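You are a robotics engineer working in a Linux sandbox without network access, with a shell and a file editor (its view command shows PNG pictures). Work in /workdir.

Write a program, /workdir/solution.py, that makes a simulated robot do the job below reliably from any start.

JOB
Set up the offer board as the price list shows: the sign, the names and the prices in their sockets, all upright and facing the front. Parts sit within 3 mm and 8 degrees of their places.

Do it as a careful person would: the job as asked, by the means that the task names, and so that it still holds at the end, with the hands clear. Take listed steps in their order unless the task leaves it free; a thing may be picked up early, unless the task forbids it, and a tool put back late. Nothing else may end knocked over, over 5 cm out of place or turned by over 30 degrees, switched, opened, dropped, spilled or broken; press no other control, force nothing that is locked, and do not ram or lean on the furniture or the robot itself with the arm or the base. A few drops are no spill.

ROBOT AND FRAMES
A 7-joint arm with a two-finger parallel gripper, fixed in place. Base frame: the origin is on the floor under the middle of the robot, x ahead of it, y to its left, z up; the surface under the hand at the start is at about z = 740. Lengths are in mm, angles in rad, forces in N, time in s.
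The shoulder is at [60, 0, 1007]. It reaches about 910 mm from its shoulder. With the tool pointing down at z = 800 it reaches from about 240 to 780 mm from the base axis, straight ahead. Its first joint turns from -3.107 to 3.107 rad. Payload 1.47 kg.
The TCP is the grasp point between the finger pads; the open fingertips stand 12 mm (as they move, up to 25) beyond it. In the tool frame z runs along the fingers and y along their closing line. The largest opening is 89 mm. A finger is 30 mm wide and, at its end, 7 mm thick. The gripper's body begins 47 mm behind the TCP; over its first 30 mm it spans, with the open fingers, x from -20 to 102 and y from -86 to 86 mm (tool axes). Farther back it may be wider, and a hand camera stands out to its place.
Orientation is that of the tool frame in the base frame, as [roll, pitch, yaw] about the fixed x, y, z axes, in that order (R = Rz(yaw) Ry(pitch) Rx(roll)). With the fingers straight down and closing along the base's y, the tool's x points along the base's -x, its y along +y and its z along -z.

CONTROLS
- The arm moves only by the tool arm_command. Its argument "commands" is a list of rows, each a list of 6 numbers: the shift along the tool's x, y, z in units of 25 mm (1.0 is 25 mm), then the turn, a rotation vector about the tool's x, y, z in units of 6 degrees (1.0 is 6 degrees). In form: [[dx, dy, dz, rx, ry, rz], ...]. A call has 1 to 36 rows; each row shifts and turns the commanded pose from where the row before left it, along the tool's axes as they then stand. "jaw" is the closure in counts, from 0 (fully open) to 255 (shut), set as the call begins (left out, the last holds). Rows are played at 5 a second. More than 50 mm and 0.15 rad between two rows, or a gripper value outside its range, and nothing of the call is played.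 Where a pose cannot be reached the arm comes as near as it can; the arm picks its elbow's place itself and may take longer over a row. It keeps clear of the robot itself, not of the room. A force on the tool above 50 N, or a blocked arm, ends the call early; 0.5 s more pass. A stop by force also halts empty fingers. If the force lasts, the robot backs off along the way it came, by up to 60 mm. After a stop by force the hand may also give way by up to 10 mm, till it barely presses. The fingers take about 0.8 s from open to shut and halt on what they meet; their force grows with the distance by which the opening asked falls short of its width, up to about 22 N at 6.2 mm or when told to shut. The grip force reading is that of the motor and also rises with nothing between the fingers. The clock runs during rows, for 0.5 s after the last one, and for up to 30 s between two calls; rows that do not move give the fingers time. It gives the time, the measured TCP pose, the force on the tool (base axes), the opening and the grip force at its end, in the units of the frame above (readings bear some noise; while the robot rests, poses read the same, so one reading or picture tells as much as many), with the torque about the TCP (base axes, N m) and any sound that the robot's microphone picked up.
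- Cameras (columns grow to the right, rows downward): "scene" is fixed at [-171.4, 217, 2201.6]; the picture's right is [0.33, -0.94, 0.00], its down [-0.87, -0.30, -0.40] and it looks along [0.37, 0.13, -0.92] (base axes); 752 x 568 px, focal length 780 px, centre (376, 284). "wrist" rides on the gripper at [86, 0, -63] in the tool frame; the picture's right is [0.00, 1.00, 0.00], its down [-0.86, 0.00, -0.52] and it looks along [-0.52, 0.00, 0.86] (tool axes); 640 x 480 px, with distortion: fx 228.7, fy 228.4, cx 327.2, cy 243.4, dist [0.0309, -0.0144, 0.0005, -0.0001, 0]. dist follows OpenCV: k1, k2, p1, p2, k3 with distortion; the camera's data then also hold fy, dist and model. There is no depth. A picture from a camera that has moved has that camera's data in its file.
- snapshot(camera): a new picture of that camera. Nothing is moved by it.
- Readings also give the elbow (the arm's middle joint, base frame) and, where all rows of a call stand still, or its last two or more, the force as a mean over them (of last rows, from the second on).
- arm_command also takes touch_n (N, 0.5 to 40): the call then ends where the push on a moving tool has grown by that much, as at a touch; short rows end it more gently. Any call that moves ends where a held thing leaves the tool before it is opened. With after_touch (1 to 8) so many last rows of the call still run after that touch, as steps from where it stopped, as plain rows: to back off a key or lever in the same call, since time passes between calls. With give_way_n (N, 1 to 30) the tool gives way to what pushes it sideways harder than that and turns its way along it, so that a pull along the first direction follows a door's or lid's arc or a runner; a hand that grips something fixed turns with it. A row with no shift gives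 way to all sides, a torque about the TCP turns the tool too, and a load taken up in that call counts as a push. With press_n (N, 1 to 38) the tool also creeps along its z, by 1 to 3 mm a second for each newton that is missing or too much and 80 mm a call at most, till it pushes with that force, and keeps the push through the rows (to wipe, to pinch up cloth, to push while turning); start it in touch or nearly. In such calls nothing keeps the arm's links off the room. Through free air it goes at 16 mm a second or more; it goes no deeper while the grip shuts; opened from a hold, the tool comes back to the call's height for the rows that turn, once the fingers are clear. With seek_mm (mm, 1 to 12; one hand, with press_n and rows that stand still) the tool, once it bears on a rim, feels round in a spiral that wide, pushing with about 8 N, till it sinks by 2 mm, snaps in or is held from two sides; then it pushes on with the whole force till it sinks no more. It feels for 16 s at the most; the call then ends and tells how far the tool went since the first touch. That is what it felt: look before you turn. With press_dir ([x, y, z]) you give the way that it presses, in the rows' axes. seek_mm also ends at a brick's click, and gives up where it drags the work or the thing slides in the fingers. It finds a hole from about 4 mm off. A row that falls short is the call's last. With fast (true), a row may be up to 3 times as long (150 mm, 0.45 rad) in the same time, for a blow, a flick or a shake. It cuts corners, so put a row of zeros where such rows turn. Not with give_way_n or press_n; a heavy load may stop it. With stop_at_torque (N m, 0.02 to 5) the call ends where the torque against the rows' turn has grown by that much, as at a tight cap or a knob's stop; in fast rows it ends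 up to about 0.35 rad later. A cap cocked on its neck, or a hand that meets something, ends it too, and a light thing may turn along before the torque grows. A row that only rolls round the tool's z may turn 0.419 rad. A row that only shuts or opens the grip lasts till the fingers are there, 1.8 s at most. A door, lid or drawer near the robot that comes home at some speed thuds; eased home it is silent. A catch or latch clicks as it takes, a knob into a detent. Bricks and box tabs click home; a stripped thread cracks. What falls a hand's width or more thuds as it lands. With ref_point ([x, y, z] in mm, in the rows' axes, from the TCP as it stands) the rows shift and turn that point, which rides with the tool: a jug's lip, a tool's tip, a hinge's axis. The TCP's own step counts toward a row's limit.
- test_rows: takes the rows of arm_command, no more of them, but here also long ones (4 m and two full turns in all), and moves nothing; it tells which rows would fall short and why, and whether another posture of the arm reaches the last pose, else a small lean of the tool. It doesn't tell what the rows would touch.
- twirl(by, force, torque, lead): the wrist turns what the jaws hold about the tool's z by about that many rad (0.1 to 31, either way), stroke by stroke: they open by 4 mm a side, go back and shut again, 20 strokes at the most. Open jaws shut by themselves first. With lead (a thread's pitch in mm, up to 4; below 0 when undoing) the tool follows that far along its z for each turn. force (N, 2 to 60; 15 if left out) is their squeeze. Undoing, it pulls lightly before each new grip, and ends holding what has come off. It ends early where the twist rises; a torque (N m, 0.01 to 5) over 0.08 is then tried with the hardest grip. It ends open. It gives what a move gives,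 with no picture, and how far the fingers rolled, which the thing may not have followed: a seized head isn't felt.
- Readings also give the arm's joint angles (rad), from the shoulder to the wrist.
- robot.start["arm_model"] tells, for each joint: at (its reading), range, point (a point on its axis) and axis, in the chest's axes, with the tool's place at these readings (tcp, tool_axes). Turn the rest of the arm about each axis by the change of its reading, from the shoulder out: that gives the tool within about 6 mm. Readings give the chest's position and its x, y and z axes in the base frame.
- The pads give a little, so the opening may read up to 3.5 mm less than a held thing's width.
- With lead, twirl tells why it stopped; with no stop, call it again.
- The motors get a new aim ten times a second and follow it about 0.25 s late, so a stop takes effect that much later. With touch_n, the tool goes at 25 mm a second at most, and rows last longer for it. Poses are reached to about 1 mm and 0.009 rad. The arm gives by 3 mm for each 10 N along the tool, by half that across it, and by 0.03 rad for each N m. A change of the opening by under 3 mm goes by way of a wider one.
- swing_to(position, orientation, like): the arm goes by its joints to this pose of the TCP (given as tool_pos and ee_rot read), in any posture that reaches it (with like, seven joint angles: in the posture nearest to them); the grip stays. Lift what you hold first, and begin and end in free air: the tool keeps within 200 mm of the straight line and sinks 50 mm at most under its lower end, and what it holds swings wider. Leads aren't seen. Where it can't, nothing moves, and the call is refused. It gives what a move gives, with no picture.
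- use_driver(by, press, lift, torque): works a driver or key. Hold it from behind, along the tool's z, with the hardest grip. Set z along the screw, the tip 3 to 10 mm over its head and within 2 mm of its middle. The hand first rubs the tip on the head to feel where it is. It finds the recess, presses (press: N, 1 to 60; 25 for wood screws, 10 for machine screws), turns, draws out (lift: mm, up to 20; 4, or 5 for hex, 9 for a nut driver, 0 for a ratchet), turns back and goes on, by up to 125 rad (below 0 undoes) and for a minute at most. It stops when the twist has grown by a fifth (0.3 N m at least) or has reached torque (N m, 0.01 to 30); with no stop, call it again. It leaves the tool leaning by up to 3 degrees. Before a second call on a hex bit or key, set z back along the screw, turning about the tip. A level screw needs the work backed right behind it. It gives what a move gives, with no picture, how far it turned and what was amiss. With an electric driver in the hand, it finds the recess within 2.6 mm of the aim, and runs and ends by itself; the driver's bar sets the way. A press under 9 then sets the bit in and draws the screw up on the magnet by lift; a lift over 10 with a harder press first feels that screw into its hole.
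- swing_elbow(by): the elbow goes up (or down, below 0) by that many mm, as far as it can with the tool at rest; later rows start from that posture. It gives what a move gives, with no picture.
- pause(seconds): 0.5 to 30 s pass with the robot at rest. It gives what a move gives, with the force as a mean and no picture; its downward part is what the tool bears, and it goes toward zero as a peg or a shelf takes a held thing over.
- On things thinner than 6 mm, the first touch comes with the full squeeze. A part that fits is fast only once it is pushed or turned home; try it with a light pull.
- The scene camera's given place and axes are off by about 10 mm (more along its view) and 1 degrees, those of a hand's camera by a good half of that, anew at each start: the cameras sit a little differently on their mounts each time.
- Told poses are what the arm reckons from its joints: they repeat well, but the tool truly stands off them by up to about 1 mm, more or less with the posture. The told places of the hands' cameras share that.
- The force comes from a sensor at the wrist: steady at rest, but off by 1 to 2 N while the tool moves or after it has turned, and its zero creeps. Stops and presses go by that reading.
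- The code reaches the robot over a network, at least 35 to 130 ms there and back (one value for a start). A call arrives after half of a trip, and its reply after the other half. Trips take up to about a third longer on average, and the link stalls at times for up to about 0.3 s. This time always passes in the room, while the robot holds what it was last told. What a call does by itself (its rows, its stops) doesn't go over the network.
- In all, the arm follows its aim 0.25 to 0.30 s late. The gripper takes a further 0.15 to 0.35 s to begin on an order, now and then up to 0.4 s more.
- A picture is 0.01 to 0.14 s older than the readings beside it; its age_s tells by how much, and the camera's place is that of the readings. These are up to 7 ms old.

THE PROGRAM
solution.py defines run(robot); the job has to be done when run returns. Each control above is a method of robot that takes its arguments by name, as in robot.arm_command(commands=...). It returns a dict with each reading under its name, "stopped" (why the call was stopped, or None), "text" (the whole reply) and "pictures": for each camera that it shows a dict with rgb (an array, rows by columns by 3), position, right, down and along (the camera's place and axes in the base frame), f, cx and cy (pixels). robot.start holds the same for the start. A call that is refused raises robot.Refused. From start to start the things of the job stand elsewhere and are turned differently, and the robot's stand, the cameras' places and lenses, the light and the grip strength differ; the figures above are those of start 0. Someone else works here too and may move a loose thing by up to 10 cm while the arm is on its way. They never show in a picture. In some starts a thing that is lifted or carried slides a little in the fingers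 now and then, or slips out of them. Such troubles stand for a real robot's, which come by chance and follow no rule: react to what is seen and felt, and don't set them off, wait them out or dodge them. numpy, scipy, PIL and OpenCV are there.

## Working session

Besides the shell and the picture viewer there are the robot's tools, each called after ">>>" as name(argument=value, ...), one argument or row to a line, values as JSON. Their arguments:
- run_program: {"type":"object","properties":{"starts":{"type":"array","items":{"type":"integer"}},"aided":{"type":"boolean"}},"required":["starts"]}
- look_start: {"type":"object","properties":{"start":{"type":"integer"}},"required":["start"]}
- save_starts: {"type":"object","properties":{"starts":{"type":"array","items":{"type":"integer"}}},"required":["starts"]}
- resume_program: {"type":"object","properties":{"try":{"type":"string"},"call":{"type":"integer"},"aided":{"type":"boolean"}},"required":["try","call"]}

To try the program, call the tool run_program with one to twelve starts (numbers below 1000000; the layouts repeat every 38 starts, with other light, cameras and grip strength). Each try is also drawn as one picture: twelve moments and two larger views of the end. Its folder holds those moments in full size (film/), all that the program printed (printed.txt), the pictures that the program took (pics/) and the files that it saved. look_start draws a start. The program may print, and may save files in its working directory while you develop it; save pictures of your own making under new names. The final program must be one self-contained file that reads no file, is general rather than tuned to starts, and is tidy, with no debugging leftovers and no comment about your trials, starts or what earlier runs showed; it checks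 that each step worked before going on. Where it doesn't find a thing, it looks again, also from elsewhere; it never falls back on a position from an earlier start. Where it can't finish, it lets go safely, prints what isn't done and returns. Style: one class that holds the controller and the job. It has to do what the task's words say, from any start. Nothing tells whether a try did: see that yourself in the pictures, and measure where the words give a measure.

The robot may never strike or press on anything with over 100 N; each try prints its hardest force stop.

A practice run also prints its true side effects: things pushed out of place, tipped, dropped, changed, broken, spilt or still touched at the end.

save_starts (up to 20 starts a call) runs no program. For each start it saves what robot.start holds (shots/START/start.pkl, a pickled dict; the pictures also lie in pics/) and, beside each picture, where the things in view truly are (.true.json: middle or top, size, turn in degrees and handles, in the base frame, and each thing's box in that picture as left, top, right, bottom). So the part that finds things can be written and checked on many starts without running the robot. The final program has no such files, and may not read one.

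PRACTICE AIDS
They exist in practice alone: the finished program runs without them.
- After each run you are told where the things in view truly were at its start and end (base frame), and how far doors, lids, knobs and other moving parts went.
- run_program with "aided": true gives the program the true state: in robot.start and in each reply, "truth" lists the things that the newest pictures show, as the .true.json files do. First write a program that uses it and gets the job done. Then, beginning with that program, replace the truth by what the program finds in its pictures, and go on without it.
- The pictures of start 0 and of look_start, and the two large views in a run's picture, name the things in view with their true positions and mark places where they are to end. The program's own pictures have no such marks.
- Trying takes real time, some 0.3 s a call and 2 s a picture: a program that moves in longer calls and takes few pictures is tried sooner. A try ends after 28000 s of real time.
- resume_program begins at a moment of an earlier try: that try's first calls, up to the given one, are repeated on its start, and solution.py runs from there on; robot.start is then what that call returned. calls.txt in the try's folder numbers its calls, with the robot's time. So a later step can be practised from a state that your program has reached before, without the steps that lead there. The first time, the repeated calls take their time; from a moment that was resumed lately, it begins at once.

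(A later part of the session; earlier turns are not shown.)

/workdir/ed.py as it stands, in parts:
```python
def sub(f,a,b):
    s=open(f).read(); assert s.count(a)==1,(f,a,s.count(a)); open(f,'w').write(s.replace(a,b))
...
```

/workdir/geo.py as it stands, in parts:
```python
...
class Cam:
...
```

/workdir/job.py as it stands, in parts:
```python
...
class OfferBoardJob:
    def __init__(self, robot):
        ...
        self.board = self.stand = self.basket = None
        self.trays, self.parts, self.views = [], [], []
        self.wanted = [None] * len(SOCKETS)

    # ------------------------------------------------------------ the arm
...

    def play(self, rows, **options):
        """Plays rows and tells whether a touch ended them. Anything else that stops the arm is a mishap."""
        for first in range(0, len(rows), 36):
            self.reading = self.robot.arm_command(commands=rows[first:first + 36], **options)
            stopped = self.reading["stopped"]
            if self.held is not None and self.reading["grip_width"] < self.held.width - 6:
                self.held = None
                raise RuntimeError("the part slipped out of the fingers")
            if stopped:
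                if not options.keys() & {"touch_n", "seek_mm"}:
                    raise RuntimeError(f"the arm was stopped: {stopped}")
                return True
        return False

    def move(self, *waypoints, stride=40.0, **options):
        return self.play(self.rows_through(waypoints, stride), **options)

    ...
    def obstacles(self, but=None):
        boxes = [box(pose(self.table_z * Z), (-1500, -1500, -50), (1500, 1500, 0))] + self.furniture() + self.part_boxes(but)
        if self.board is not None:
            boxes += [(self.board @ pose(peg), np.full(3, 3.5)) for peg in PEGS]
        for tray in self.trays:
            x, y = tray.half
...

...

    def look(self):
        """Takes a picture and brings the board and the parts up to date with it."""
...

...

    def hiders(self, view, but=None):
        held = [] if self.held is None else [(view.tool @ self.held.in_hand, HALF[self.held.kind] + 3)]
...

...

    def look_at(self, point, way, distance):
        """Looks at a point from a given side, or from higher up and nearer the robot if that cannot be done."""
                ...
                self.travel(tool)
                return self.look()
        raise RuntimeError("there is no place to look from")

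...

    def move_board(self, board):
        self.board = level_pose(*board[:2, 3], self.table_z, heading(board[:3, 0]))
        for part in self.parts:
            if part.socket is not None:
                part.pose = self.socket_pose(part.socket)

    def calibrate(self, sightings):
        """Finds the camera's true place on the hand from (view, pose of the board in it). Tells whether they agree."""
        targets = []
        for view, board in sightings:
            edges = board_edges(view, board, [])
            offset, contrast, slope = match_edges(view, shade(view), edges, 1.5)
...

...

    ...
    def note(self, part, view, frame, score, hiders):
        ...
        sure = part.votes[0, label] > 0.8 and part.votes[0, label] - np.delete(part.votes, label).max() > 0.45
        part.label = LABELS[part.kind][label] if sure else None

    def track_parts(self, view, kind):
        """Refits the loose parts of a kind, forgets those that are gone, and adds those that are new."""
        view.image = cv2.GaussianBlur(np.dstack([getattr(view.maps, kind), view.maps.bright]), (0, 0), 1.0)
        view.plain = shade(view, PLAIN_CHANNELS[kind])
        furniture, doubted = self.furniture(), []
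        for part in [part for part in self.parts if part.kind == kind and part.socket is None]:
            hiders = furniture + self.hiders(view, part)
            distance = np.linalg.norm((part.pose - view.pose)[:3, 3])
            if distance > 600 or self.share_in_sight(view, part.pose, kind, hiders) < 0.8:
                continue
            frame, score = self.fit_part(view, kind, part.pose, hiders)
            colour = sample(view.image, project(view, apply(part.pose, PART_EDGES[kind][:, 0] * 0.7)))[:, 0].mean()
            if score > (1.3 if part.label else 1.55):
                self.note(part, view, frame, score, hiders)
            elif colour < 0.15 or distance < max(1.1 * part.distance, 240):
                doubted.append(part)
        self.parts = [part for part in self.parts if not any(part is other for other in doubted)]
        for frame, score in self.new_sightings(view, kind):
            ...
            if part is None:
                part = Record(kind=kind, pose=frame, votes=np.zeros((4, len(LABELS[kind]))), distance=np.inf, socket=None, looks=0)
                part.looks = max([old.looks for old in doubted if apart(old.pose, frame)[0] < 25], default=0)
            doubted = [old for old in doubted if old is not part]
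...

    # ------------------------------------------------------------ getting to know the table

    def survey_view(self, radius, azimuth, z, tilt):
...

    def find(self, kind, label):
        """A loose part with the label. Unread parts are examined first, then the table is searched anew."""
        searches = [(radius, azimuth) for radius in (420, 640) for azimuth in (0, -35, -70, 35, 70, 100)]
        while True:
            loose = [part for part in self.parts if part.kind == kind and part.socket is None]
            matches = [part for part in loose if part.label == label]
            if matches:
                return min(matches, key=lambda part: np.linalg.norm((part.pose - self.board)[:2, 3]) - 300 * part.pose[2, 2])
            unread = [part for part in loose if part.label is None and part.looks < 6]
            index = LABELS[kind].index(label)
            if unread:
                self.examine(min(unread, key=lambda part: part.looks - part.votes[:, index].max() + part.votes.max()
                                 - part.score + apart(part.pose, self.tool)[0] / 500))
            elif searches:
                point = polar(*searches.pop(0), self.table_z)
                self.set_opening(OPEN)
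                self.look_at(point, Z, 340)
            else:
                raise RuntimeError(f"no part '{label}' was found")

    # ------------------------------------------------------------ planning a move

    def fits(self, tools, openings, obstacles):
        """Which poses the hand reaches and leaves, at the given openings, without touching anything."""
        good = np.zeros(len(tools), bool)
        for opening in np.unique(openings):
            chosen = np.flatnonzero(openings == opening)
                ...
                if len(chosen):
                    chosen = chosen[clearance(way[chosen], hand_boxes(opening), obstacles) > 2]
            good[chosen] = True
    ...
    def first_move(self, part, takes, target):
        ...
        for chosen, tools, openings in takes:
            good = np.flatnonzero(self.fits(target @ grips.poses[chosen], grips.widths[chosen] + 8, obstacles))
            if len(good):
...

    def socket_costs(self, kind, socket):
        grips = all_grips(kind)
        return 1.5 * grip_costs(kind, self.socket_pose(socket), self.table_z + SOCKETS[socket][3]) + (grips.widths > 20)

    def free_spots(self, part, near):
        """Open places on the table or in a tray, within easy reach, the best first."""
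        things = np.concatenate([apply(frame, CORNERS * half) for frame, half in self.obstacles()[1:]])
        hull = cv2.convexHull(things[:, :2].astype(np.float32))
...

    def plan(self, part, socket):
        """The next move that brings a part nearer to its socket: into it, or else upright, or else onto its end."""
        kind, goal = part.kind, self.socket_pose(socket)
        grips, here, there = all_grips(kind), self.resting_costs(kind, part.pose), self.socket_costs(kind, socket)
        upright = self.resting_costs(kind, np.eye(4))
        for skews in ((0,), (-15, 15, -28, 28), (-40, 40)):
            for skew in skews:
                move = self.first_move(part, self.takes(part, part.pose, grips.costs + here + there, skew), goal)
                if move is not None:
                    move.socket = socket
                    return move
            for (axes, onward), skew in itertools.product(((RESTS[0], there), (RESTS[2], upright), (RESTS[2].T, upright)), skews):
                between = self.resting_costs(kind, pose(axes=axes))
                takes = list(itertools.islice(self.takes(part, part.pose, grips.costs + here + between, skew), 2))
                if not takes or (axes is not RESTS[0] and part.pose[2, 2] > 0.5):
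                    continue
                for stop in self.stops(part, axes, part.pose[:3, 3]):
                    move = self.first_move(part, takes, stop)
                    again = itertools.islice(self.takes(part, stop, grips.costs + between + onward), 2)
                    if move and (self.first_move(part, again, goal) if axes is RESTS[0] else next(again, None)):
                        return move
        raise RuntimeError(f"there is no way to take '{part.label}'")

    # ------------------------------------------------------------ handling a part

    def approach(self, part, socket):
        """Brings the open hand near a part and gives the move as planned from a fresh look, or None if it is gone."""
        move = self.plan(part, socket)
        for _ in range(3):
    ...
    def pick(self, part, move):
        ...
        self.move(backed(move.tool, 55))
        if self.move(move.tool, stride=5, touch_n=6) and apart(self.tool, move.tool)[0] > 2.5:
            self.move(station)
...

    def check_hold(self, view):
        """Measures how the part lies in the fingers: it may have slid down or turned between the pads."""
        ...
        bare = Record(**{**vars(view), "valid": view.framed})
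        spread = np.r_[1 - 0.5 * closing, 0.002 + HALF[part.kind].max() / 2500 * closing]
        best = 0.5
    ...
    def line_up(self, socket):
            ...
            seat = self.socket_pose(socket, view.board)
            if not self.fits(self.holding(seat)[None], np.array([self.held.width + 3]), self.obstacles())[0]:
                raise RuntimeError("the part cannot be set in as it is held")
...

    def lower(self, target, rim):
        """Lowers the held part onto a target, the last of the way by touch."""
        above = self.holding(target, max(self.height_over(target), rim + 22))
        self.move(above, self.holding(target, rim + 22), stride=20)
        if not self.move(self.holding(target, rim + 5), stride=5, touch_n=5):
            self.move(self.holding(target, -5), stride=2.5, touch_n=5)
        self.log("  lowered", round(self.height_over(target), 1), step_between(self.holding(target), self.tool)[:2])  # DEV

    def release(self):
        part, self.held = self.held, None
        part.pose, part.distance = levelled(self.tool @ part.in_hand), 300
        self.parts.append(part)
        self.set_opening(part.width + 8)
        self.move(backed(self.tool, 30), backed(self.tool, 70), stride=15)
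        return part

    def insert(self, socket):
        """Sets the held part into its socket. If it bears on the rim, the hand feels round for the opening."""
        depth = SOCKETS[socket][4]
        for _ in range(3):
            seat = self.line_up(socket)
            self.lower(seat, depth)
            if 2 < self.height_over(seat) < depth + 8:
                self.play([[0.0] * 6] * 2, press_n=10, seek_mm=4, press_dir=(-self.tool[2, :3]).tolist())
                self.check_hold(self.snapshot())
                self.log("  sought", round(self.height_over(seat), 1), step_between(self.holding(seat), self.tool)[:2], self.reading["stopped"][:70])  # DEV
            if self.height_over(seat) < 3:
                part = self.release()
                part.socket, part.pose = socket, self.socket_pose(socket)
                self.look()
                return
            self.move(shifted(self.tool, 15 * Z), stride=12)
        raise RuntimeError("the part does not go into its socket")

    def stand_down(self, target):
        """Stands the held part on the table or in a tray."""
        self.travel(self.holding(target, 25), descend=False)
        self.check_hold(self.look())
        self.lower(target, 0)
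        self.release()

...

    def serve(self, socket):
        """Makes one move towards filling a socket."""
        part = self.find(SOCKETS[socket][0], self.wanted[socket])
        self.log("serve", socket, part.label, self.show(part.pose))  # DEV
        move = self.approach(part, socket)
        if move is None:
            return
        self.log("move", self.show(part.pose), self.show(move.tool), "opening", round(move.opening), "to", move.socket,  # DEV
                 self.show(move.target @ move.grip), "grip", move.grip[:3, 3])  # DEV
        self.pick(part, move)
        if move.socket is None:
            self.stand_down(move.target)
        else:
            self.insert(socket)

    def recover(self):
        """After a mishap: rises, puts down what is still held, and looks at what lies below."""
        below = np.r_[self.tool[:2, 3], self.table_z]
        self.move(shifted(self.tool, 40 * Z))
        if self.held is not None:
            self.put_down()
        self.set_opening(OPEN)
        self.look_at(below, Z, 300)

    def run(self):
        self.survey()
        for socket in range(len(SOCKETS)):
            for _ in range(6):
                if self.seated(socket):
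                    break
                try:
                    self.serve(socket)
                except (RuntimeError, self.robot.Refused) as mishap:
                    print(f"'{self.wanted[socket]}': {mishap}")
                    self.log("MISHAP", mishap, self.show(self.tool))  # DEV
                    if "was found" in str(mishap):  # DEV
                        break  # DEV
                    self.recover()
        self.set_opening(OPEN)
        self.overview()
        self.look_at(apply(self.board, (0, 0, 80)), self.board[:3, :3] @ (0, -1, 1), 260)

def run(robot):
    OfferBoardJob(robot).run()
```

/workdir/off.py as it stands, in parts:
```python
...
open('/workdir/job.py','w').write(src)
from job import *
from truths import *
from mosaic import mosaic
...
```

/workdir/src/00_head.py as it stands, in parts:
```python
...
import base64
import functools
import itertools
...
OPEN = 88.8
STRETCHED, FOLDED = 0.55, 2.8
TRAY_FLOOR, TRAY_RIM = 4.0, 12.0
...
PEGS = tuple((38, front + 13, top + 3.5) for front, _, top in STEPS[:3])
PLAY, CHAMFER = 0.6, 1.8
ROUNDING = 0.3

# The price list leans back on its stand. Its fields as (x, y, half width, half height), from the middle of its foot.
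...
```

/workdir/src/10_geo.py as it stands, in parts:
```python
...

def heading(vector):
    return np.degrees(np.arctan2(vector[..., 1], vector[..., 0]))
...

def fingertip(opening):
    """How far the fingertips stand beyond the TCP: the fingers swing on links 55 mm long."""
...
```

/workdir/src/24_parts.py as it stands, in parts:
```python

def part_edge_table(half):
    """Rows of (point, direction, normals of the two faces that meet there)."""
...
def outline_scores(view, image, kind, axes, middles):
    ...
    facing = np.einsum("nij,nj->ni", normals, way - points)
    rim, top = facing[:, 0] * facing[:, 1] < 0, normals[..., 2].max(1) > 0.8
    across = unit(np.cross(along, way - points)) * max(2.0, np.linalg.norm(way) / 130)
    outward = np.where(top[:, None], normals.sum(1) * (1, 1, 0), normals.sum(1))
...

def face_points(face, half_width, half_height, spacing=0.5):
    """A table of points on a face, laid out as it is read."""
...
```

View /workdir/tmp/a.png

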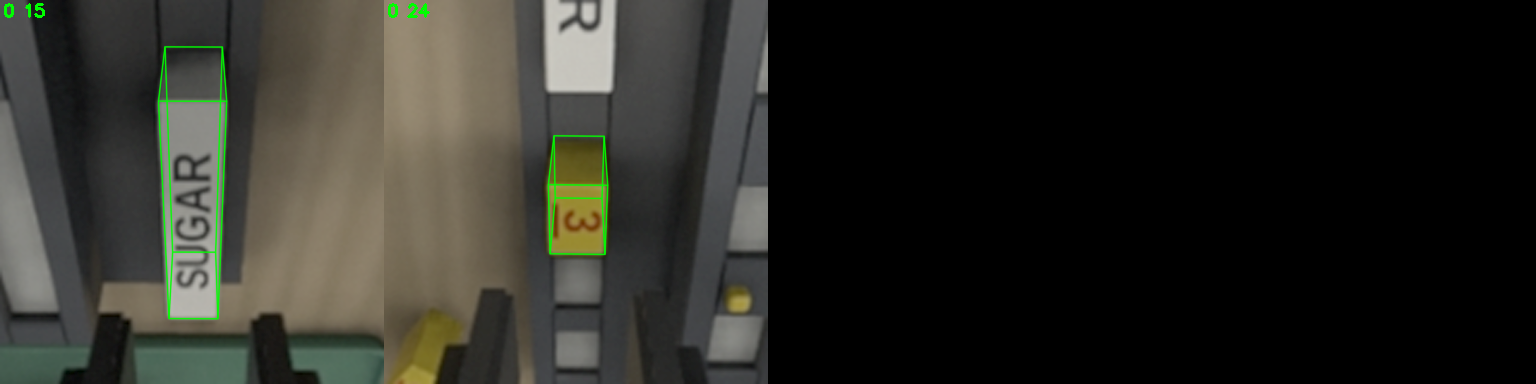

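```bash
cd /workdir && python - <<'E'
from ed import *
# ---- helpers
sub('src/10_geo.py','def heading(vector):','''def differences(frames, frame):
    """How unlike a pose each of several is: a degree counts about as much as a millimetre."""
    return np.linalg.norm((frames - frame)[:, :3, 3], axis=1) + 40 * np.linalg.norm((frames - frame)[:, :3, :3], axis=(1, 2))


def heading(vector):''')
sub('src/00_head.py','PLAY, CHAMFER = 0.6, 1.8\n','PLAY, CHAMFER = 0.6, 1.8\nPROBES = 1.7 * np.array([(0, 0), (1, 0), (-1, 0), (0, 1), (0, -1), (1, 1), (-1, -1), (1, -1), (-1, 1)])\n')
P='src/24_parts.py'
sub(P,'def face_points(','''def silhouette_scores(frames, kind, views, images):
    """For poses of a part, the images' sum over its silhouettes, as a share of their usual area."""
    half, total = HALF[kind], 0
    counts = np.ceil(np.sqrt(half) * 1.1).astype(int)
    for view, image in zip(views, images):
        way = np.einsum("nij,ni->nj", frames[:, :3, :3], unit(view.pose[:3, 3] - frames[:, :3, 3]))
        for axis in range(3):
            face = grid(*([1] if k == axis else (np.arange(n) + 0.5) * 2 / n - 1 for k, n in enumerate(counts))) * half
            points = frames[:, None, :3, 3] + (face * np.sign(way)[:, None]) @ np.swapaxes(frames[:, :3, :3], 1, 2)
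            total = total + sample(image, project(view, points)).mean(1) * abs(way[:, axis]) / half[axis]
    return total / (len(views) * np.sum(0.5 / half))


def search_silhouettes(kind, views, images, middle):
    """Poses near a point, turned any way, whose silhouettes best fill the images' positive parts."""
    chance = np.random.default_rng(0)
    spread = 8 + HALF[kind][0] / 5
    frames = pose(middle + chance.normal(0, spread, (20000, 3)), Rotation.from_quat(chance.normal(size=(20000, 4))).as_matrix())
    frames = frames[np.argsort(-silhouette_scores(frames, kind, views, images))[:60]]
    levers = np.sqrt(np.sum(HALF[kind] ** 2) - HALF[kind] ** 2)
    for size in np.geomspace(5, 0.8, 10):
        steps = chance.normal(0, size, (60 * 60, 6)) * (np.arange(60 * 60) % 60 > 0)[:, None]
        tries = np.repeat(frames, 60, 0) @ pose(steps[:, :3], Rotation.from_rotvec(1.5 * steps[:, 3:] / levers).as_matrix())
        scores = silhouette_scores(tries, kind, views, images).reshape(60, 60)
        frames = tries[np.arange(60) * 60 + scores.argmax(1)]
    found = []
    for frame in frames[np.argsort(-scores.max(1))]:
        if all(differences(frame @ np.array(FLIPS), other).min() > 8 for other in found):
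            found.append(frame)
    return found[:12]


def face_points(''')
sub(P,'normals[..., 2].max(1) > 0.8\n','normals[..., 2].max(1) > normals[..., 2].max() - 0.01\n')

# ---- controller
sub(J,'''        self.trays, self.parts, self.views = [], [], []
''','''        self.trays, self.parts, self.views = [], [], []
        self.strays, self.misses, self.last_seen = [], [], {}
''')
between(J,'    def play(self','    def move(self','''    def play(self, rows, **options):
        """Plays rows and tells whether a touch ended them. Anything else that stops the arm is a mishap."""
        for first in range(0, len(rows), 36):
            self.reading = self.robot.arm_command(commands=rows[first:first + 36], **options)
            stopped = self.reading["stopped"] or ""
            if self.held is not None and (self.reading["grip_width"] < self.held.width - 6 or "left the tool" in stopped):
                self.strays.append((self.held.kind, self.tool[:3, 3]))
                self.held = None
                raise RuntimeError("the part slipped out of the fingers")
            if stopped and "touch_n" not in options:
                raise RuntimeError(f"the arm was stopped: {stopped}")
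            if stopped:
                return True
        return False

''')
sub(J,'''        if self.board is not None:
            boxes += [(self.board @ pose(peg), np.full(3, 3.5)) for peg in PEGS]
''','''        boxes += [] if self.board is None else peg_boxes(self.board)
''')
sub('src/10_geo.py','def fingertip(','''def peg_boxes(board):
    return [(board @ pose(peg), np.full(3, 3.5)) for peg in PEGS]


def fingertip(''')
between(J,'    def move_board(self','    def calibrate(self','''    def move_board(self, board):
        """Takes the board to be at a new pose, with the parts that are on it."""
        riders = [(part, np.linalg.inv(self.board) @ part.pose) for part in self.parts if self.over_board(part.pose[:3, 3])]
        self.board = level_pose(*board[:2, 3], self.table_z, heading(board[:3, 0]))
        for part, place in riders:
            part.pose = self.board @ place

    def over_board(self, point):
        return (abs(apply(np.linalg.inv(self.board), point)[:2]) < (BOARD_HALF_WIDTH, STEPS[3][1])).all()

''')
sub(J,'''        part.label = LABELS[part.kind][label] if sure else None
''','''        part.label = LABELS[part.kind][label] if sure else None
        self.last_seen[part.label] = part.pose[:3, 3]

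    def edge_fit(self, views, kind, start, spread, reaches, but=None):
        """Fits a part that may lie any way. Gives the pose, the support of its edges and their number."""
        hiders = self.furniture() + self.hiders(views[0], but)
        return fit_pose(start, views, [shade(view, PLAIN_CHANNELS[kind]) for view in views],
                        lambda view, frame: part_edges(view, frame, kind, hiders), spread, reaches)

    def shows(self, view, part):
        """How well a view bears out the pose of a part on the board or leaning; None if too little of it is in sight."""
        frame = part.pose if part.socket is None else self.socket_pose(part.socket, view.board)
        _, support, count = self.edge_fit([view], part.kind, frame, (0.35, 0.35, 0.2, 0.002, 0.002, 0.004), (3, 2, 1.5), part)
        self.log("  shows", part.label, round(support, 2), count)  # DEV
        return support if count > 15 else None

    def forget(self, part):
        self.parts = [other for other in self.parts if other is not part]
''')
sub(J,'''            frame, score = self.fit_part(view, kind, part.pose, hiders)
            colour =''','''            if part.propped:
                if distance < 260 and (self.shows(view, part) or 1) < 0.55:
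                    self.forget(part)
                    self.strays.append((kind, part.pose[:3, 3]))
                else:
                    self.note(part, view, part.pose, part.score, hiders)
                continue
            frame, score = self.fit_part(view, kind, part.pose, hiders)
            colour =''')
sub(J,'''                part = Record(kind=kind, pose=frame, votes=np.zeros((4, len(LABELS[kind]))), distance=np.inf, socket=None, looks=0)
''','''                part = new_part(kind, frame)
''')
sub(P,'def part_edge_table(','''def new_part(kind, frame):
    """What is known of a part. It is propped if it does not rest flat on the table or in a tray."""
    return Record(kind=kind, pose=frame, label=None, votes=np.zeros((4, len(LABELS[kind]))), score=0.0, distance=np.inf,
                  looks=0, propped=False, socket=None)


def part_edge_table(''')
sub(J,'''    # ------------------------------------------------------------ getting to know the table
''','''    def unexplained(self, view, kind):
        """A map that is 1 where a kind's colour shows, -1 where it does not, and 0 where nothing can be told."""
        maps, known = view.maps, self.furniture()[len(STEPS):] + self.part_boxes() + peg_boxes(self.board)
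        colour = 0.55 * maps.grey + 0.45 * maps.white if kind == "name" else maps.digit
        colour = 2 * cv2.morphologyEx(colour, cv2.MORPH_CLOSE, np.ones((5, 5))) - 1
        if kind == "name":
            known += [box(self.board, (x - HALF[k][0], y - HALF[k][1], top - depth), (x + HALF[k][0], y + HALF[k][1], top - depth))
                      for k, x, y, top, depth in SOCKETS]
        return np.where(cover(view, known, 2), np.minimum(colour, 0), colour) * view.valid

    def odd_patches(self, view, kind, point):
        """Places near a point where a view shows more of a kind's colour than the known things account for."""
        seeds = cv2.morphologyEx(np.uint8(self.unexplained(view, kind) > 0.4), cv2.MORPH_OPEN, np.ones((3, 3)))
        _, _, stats, middles = cv2.connectedComponentsWithStats(seeds)
        eye, places = view.pose[:3, 3], []
        for area, pixel in zip(stats[1:, cv2.CC_STAT_AREA], middles[1:]):
            ray = np.linspace(eye, on_level(view, pixel, self.table_z)[0], 150)
            place = ray[np.argmax(np.min([box_distance(ray, *solid) for solid in self.obstacles()], 0) < 12)]
            share = area * (np.linalg.norm(place - eye) / view.lens[0, 0]) ** 2 / (4 * HALF[kind][0] * HALF[kind][1])
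            if 0.2 < share < 12 and np.linalg.norm((place - point)[:2]) < 330 and np.linalg.norm((place - SHOULDER)[:2]) > 180:
                places.append((np.linalg.norm((place - point)[:2]) - 150 * min(share, 1), place))
        return [place for _, place in sorted(places, key=lambda entry: entry[0])]

    def pinpoint(self, kind, point):
        """Looks at a place from three sides for a part that may lie any way. Tells whether one was found."""
        ways = np.array([(-0.7, -0.4, 1), (0.7, -0.4, 1), (0, 0.1, 1), (0.6, 0.5, 1), (-0.6, 0.5, 1)]) @ self.board[:3, :3].T
        ways = sorted(ways, key=lambda way: screened(point[None] + 5 * Z, point + 200 * way, self.furniture())[0])
        views = [self.look_at(point, way, 190 + HALF[kind][0], kinds=()) for way in ways[:3]]
        return self.work_out(kind, point, views)

    def work_out(self, kind, point, views):
        images = [cv2.GaussianBlur(self.unexplained(view, kind), (0, 0), 1.5) for view in views]
        fits = []
        for start in search_silhouettes(kind, views, images, point):
            frame, support, count = self.edge_fit(views, kind, start, (3, 3, 3, 0.1, 0.1, 0.1), (5, 4, 3, 2, 2, 1.5))
            fits.append((support * (count > 30), silhouette_scores(frame[None], kind, views, images)[0], frame))
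        support, filled, frame = max(fits, key=lambda fit: fit[0] + 0.5 * fit[1])
        self.log("  pinpoint", kind, self.show(frame), round(support, 2), round(filled, 2))  # DEV
        if support < 0.6 or filled < 0.15:
            return False
        part, hiders = new_part(kind, frame), self.furniture() + self.part_boxes()
        rest = self.ground(frame[:3, 3]) + abs(levelled(frame)[2, :3]) @ HALF[kind]
        part.propped = abs(frame[2, 3] - rest) > 3 or apart(frame, levelled(frame))[1] > 3
        for view in views:
            self.note(part, view, frame, 2.0, hiders)
        self.parts.append(part)
        return True

    def hunt(self, kind, point):
        """Looks down on a place for a part of a kind, even if it is leaning or lies on the board."""
        self.set_opening(OPEN)
        view = self.look_at(np.r_[point[:2], self.table_z + 50 * self.over_board(point)], Z, 320)
        self.parts = [part for part in self.parts if part.kind != kind or part.score > 1.55 or part.socket is not None
                      or np.linalg.norm((part.pose[:3, 3] - point)[:2]) > 150]
        for place in self.odd_patches(view, kind, point)[:2]:
            if self.pinpoint(kind, place):
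                return

    # ------------------------------------------------------------ getting to know the table
''')
between(J,'    def look(self','    def hiders(self','''    def look(self, kinds=("sign", "name", "digit")):
        """Takes a picture and brings the board and the parts up to date with it."""
        view = self.snapshot()
        view.maps = colours(view, wood_tint(view, self.wood))
        view.board = self.track_board(view)
        for kind in kinds:
            self.track_parts(view, kind)
        return view

''')
sub(J,'def look_at(self, point, way, distance):','def look_at(self, point, way, distance, **options):')
sub(J,'                return self.look()\n','                return self.look(**options)\n')
between(J,'    def find(self','    # ------------------------------------------------------------ planning','''    def find(self, kind, label):
        """A loose part with the label. Unread parts are examined first, then the table is searched anew."""
        places = [self.last_seen.get(label), self.board[:3, 3]]
        places += [polar(radius, azimuth, self.table_z) for radius in (420, 640) for azimuth in (0, -35, -70, 35, 70, 100)]
        places = [place for place in places if place is not None]
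        while True:
            while self.strays:
                self.hunt(*self.strays.pop())
            loose = [part for part in self.parts if part.kind == kind and part.socket is None]
            matches = [part for part in loose if part.label == label]
            unread = [part for part in loose if part.label is None and part.looks < 6]
            index = LABELS[kind].index(label)
            if any(part.propped for part in unread) and not any(part.propped for part in matches):
                self.examine(next(part for part in unread if part.propped))
            elif matches:
                return min(matches, key=lambda part: np.linalg.norm((part.pose - self.board)[:2, 3])
                           - 300 * part.pose[2, 2] - 1000 * part.propped)
            elif unread:
                self.examine(min(unread, key=lambda part: part.looks - part.votes[:, index].max() + part.votes.max()
                                 - part.score + apart(part.pose, self.tool)[0] / 500))
            elif places:
                self.hunt(kind, places.pop(0))
            else:
                raise LookupError("it was not found")

''')
sub(J,'def fits(self, tools, openings, obstacles):','def fits(self, tools, openings, obstacles, margin=2.0):')
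sub(J,'hand_boxes(opening), obstacles) > 2]','hand_boxes(opening), obstacles) > margin]')
sub(J,'grips.widths[chosen] + 8, obstacles))','grips.widths[chosen] + 8, obstacles, 3))')
sub(J,'np.array([self.held.width + 3]), self.obstacles())[0]','np.array([self.held.width + 4]), self.obstacles(), 0)[0]')
between(J,'    def socket_costs(self','    def free_spots','''    def socket_costs(self, kind, socket):
        """Only a grip near its middle holds a part true enough for its socket."""
        grips = all_grips(kind)
        costs = 1.5 * grip_costs(kind, self.socket_pose(socket), self.table_z + SOCKETS[socket][3]) + (grips.widths > 20)
        return np.where(abs(grips.poses[:, 0, 3]) < HALF[kind][0] / 3 + 9, costs, np.inf)

''')
between(J,'    def plan(self','    # ------------------------------------------------------------ handling','''    def plan(self, part, socket):
        """The next move that brings a part nearer to its socket: into it, or upright, or onto its end, or into the open."""
        kind, goal, grips = part.kind, self.socket_pose(socket), all_grips(part.kind)
        tools = part.pose @ grips.poses
        here = grips.costs + self.resting_costs(kind, part.pose) + differences(backed(tools, 70), self.tool) / 500
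        here += sum(2.0 * (differences(tools, miss) < 15) for miss in self.misses)
        there, upright = self.socket_costs(kind, socket), self.resting_costs(kind, np.eye(4))
        stages = [(RESTS[0], there)] + [(axes, upright) for axes in (RESTS[2], RESTS[2].T) if part.pose[2, 2] < 0.5]
        last_resorts = [(axes, None) for axes in (RESTS[0], RESTS[1].T, RESTS[1], RESTS[2], RESTS[2].T)]
        for skews, choices in itertools.chain(((skews, stages) for skews in SKEWS), ((skews, last_resorts) for skews in SKEWS)):
            for skew in skews if choices is stages else ():
                move = self.first_move(part, self.takes(part, part.pose, here + there, skew), goal)
                if move is not None:
                    move.socket = socket
                    return move
            for (axes, onward), skew in itertools.product(choices, skews):
                between = self.resting_costs(kind, pose(axes=axes))
                takes = list(itertools.islice(self.takes(part, part.pose, here + between, skew), 2))
                for stop in self.stops(part, axes, part.pose[:3, 3]) if takes else ():
                    move = self.first_move(part, takes, stop)
                    if move and onward is not None:
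                        again = itertools.islice(self.takes(part, stop, grips.costs + between + onward), 2)
                        move = (self.first_move(part, again, goal) if onward is there else next(again, None)) and move
                    if move:
                        return move
        raise RuntimeError("there is no way to take it")

''')
sub('src/00_head.py','STRETCHED, FOLDED','SKEWS = ((0,), (-15, 15, -28, 28), (-40, 40))\nSTRETCHED, FOLDED')
between(J,'        if self.move(move.tool, stride=5, touch_n=6)','    def check_hold(self','''        self.misses.append(move.tool)
        if self.move(move.tool, stride=5, touch_n=6) and apart(self.tool, move.tool)[0] > 2.5:
            self.move(station, stride=15)
            raise RuntimeError("the fingers met something on the way to the part")
        self.set_opening(0)
        self.forget(part)
        self.log("picked", self.reading["grip_width"], move.width)  # DEV
        if abs(self.reading["grip_width"] - move.width + 1.5) > 3.5:
            self.strays.append((part.kind, part.pose[:3, 3]))
            self.set_opening(move.opening)
            self.move(station, stride=15)
            raise RuntimeError("the part is not between the pads")
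        self.misses.clear()
        part.in_hand, part.width, part.propped, self.held = np.linalg.inv(move.grip), move.width, False, part
        self.move(shifted(self.tool, 25 * Z), stride=12)

''')
sub(J,'spread = np.r_[1 - 0.5 * closing,','spread = np.r_[1 - 0.85 * closing,')
between(J,'    def lower(self','    def stand_down(self','''    def lower(self, target, rim):
        """Lowers the held part onto a target, the last of the way by touch."""
        above = self.holding(target, max(self.height_over(target), rim + 22))
        self.move(above, self.holding(target, rim + 22), stride=20)
        if not self.move(self.holding(target, rim + 5), stride=5, touch_n=5):
            self.move(self.holding(target, -5), stride=2.5, touch_n=7)
        self.log("  lowered", round(self.height_over(target), 1), step_between(self.holding(target), self.tool)[:2])  # DEV

    def probe(self, socket, seat):
        """Where the part bears on the rim, looks again and feels for the opening round about. Tells whether it went in."""
        depth, view = SOCKETS[socket][4], self.look(kinds=())
        self.check_hold(view)
        if apart(seat, self.socket_pose(socket))[0] > 5:
            return False
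        seat, tried = self.socket_pose(socket, view.board), [self.tool]
        for x, y in PROBES:
            aim = seat @ pose((x, y, 0))
            if not SEATED < self.height_over(seat) < depth + 5:
                break
            if all(np.linalg.norm((self.holding(aim) - tool)[:2, 3]) > 0.8 for tool in tried):
                self.move(shifted(self.tool, 3 * Z), self.holding(aim, depth + 3), self.holding(aim, depth + 3))
                self.move(self.holding(aim, -5), stride=2.5, touch_n=7)
                self.log("  probed", x, y, round(self.height_over(seat), 1))  # DEV
        return self.height_over(seat) <= SEATED

    def release(self):
        part, self.held = self.held, None
        part.pose, part.distance = levelled(self.tool @ part.in_hand), 300
        self.parts.append(part)
        self.set_opening(part.width + 8)
        self.move(backed(self.tool, 30), backed(self.tool, 70), stride=15)
        return part

    def insert(self, socket):
        """Sets the held part into its socket, lets go and looks whether it sits there."""
        for _ in range(2):
            seat = self.line_up(socket)
            self.lower(seat, SOCKETS[socket][4])
            if self.height_over(seat) < 2 or self.probe(socket, seat):
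                part = self.release()
                self.seat(part, socket)
                if (self.shows(self.look(), part) or 0) < 0.87:
                    self.doubt(part)
                return
            self.move(shifted(self.tool, 15 * Z), stride=12)
        raise RuntimeError("the part does not go into its socket")

    def seat(self, part, socket):
        part.socket, part.pose = socket, self.socket_pose(socket)

    def doubt(self, part):
        """Finds out afresh how a part lies that was thought to be seated."""
        self.forget(part)
        self.set_opening(max(self.opening, 40))
        if not self.pinpoint(part.kind, part.pose[:3, 3]):
            self.strays.append((part.kind, part.pose[:3, 3]))

''')
sub('src/00_head.py','PROBES = ','SEATED = 3.0\nPROBES = ')
between(J,'    def serve(self','def run(robot)','''    def serve(self, socket):
        """Makes one move towards filling a socket."""
        part = self.find(SOCKETS[socket][0], self.wanted[socket])
        self.log("serve", socket, part.label, self.show(part.pose))  # DEV
        corners = CORNERS * HALF[part.kind]
        if abs(apply(part.pose, corners) - apply(self.socket_pose(socket), corners)).max() < SEATED:
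            return self.seat(part, socket)
        move = self.approach(part, socket)
        if move is None:
            return
        self.log("move", self.show(move.tool), "open", round(move.opening), "to", move.socket,  # DEV
                 self.show(move.target) if move.socket is None else "", "grip", move.grip[:3, 3])  # DEV
        self.pick(part, move)
        if move.socket is None:
            self.stand_down(move.target)
        else:
            self.insert(socket)

    def recover(self):
        """After a mishap: rises, puts down what is still held, and looks at what lies below."""
        below = np.r_[self.tool[:2, 3], self.table_z]
        if self.held is None:
            self.set_opening(max(self.opening, 12))
        self.move(shifted(self.tool, 30 * Z), stride=15)
        if self.held is not None:
            self.put_down()
        elif not self.strays:
            self.look_at(below, Z, 300)

    def fill(self, socket):
        for _ in range(10):
            if self.seated(socket):
                return
            try:
                if self.held is not None:
                    self.put_down()
                self.serve(socket)
            except LookupError as trouble:
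                self.log("NOT FOUND", traceback.format_exc()[-300:])  # DEV
                return print(f"'{self.wanted[socket]}': {trouble}")
            except Exception as mishap:
                print(f"'{self.wanted[socket]}': {mishap}")
                self.log("MISHAP", mishap, self.show(self.tool), "" if type(mishap) is RuntimeError else traceback.format_exc())  # DEV
                with contextlib.suppress(RuntimeError, self.robot.Refused):
                    self.recover()

    def inspect(self):
        """Looks the board over from the front; a part that does not show in its socket is looked at closely."""
        self.set_opening(OPEN)
        self.overview()
        views = [self.look_at(apply(self.board, (x, -20, 70)), self.board[:3, :3] @ (0, -0.5, 1), 230) for x in (-60, 60)]
        for part in [part for part in self.parts if part.socket is not None]:
            if max(self.shows(view, part) or 0 for view in views) < 0.75:
                self.doubt(part)

    def let_go(self):
        """Leaves the hand empty and well above the table."""
        with contextlib.suppress(RuntimeError, self.robot.Refused):
            if self.held is not None:
                self.put_down()
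        with contextlib.suppress(RuntimeError, self.robot.Refused):
            if self.held is not None:
                self.move(shifted(self.tool, (self.table_z - self.tool[2, 3]) * Z), stride=5, touch_n=5)
                self.release()
            self.move(shifted(self.tool, max(self.table_z + 230 - self.tool[2, 3], 0) * Z), stride=20)

    def run(self):
        sockets = range(len(SOCKETS))
        try:
            self.survey()
            for _ in range(3):
                for socket in sockets:
                    self.fill(socket)
                self.inspect()
                if all(map(self.seated, sockets)):
                    break
        except Exception as mishap:
            self.log("FATAL", traceback.format_exc())  # DEV
            print(f"The job cannot go on: {mishap}")
        self.let_go()
        missing = [self.wanted[socket] or f"socket {socket + 1}" for socket in sockets if not self.seated(socket)]
        print(f"Not done: {', '.join(missing)}" if missing else "The offer board is set up.")


''')
sub('src/00_head.py','import functools','import contextlib\nimport functools')
sub('off.py','from job import *','from job import *\nimport job, traceback; job.traceback=traceback')
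E
cat > exp3.py <<'E'
def experiment(J):
    """drops each part once on its way"""
    rng = np.random.default_rng(int(J.reading['tool_pos'][0] * 10)); done = set(); insert = OfferBoardJob.insert
    def dropping(self, socket):
        if socket not in done and rng.random() < DROP:
            done.add(socket)
            self.travel(self.holding(self.socket_pose(socket), 70), descend=False)
            off = np.r_[rng.normal(0, rng.choice([1.5, 6, 25]), 2), 0]
            if np.linalg.norm(off) < 8: off[2] = -rng.uniform(0, self.height_over(self.socket_pose(socket)) - 30)
            self.move(shifted(self.tool, off), shifted(self.tool, off))
            self.log('TEST DROP', off)
            self.opening = self.held.width + 5
            self.reading = self.robot.arm_command(commands=[[0.0] * 6] * 4, jaw=int((OPEN - self.opening) / .347))
            self.strays.append((self.held.kind, self.tool[:3, 3])); self.held = None
            raise RuntimeError('test drop')
        insert(self, socket)
    OfferBoardJob.insert = dropping
    J.run()
DROP = 0.7
E
python build.py && python - <<'E'
from off import *
for run,ks in (('009_start0',(73,74)),('009_start7',(70,71))):
    for k in ks:
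        J,v=job_at(run,k); v.board=J.track_board(v); print([J.shows(v,p) and round(J.shows(v,p),2) for p in J.parts if p.socket is not None])
E
```

```text
[np.float64(0.8), np.float64(0.93), np.float64(0.93), np.float64(0.98), np.float64(0.92), np.float64(0.94), np.float64(0.95), np.float64(0.9), np.float64(0.91), np.float64(0.98), np.float64(0.92), np.float64(0.91), np.float64(0.97)]
[np.float64(0.93), np.float64(0.95), np.float64(0.9), np.float64(0.95), np.float64(0.93), np.float64(0.95), np.float64(0.89), np.float64(0.92), np.float64(0.92), np.float64(0.91), np.float64(0.96), np.float64(0.95), np.float64(0.87)]
[np.float64(0.79), np.float64(0.94), np.float64(0.99), np.float64(0.95), np.float64(0.96), np.float64(1.0), np.float64(0.95), np.float64(0.98), np.float64(0.97), np.float64(0.99), np.float64(0.99), np.float64(1.0), np.float64(1.0)]
[np.float64(0.95), np.float64(0.99), np.float64(0.97), np.float64(0.98), np.float64(0.97), np.float64(0.99), np.float64(0.97), np.float64(0.95), np.float64(0.98), np.float64(0.94), np.float64(1.0), np.float64(0.99), None]
```

```bash
cd /workdir && ls && wc -l src/*.py
```

```text
ba0.py
build.py
cl.py
dev.py
ed.py
exp1.py
exp2.py
exp3.py
geo.py
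job.py
kin.py
lg.sh
mkglyph.py
mosaic.py
off.py
pics
pv.py
runs
shots
solution.py
src
start0
t1.py
t10.py
t10b.py
t11.py
t12.py
t13.py
t14.py
t2.py
t20.py
t21.py
t22.py
t23.py
t24.py
t25.py
t26.py
t27.py
t28.py
t29.py
t3.py
t4.py
t5.py
t5b.py
t6.py
t7.py
t8.py
t9.py
t9b.py
tmp
truths.py
   59 src/00_head.py
   28 src/02_glyphs.py
  150 src/10_geo.py
  185 src/20_img.py
   66 src/22_board.py
  169 src/24_parts.py
   84 src/26_furn.py
   39 src/30_grips.py
 1002 src/40_job.py
 1782 total
```

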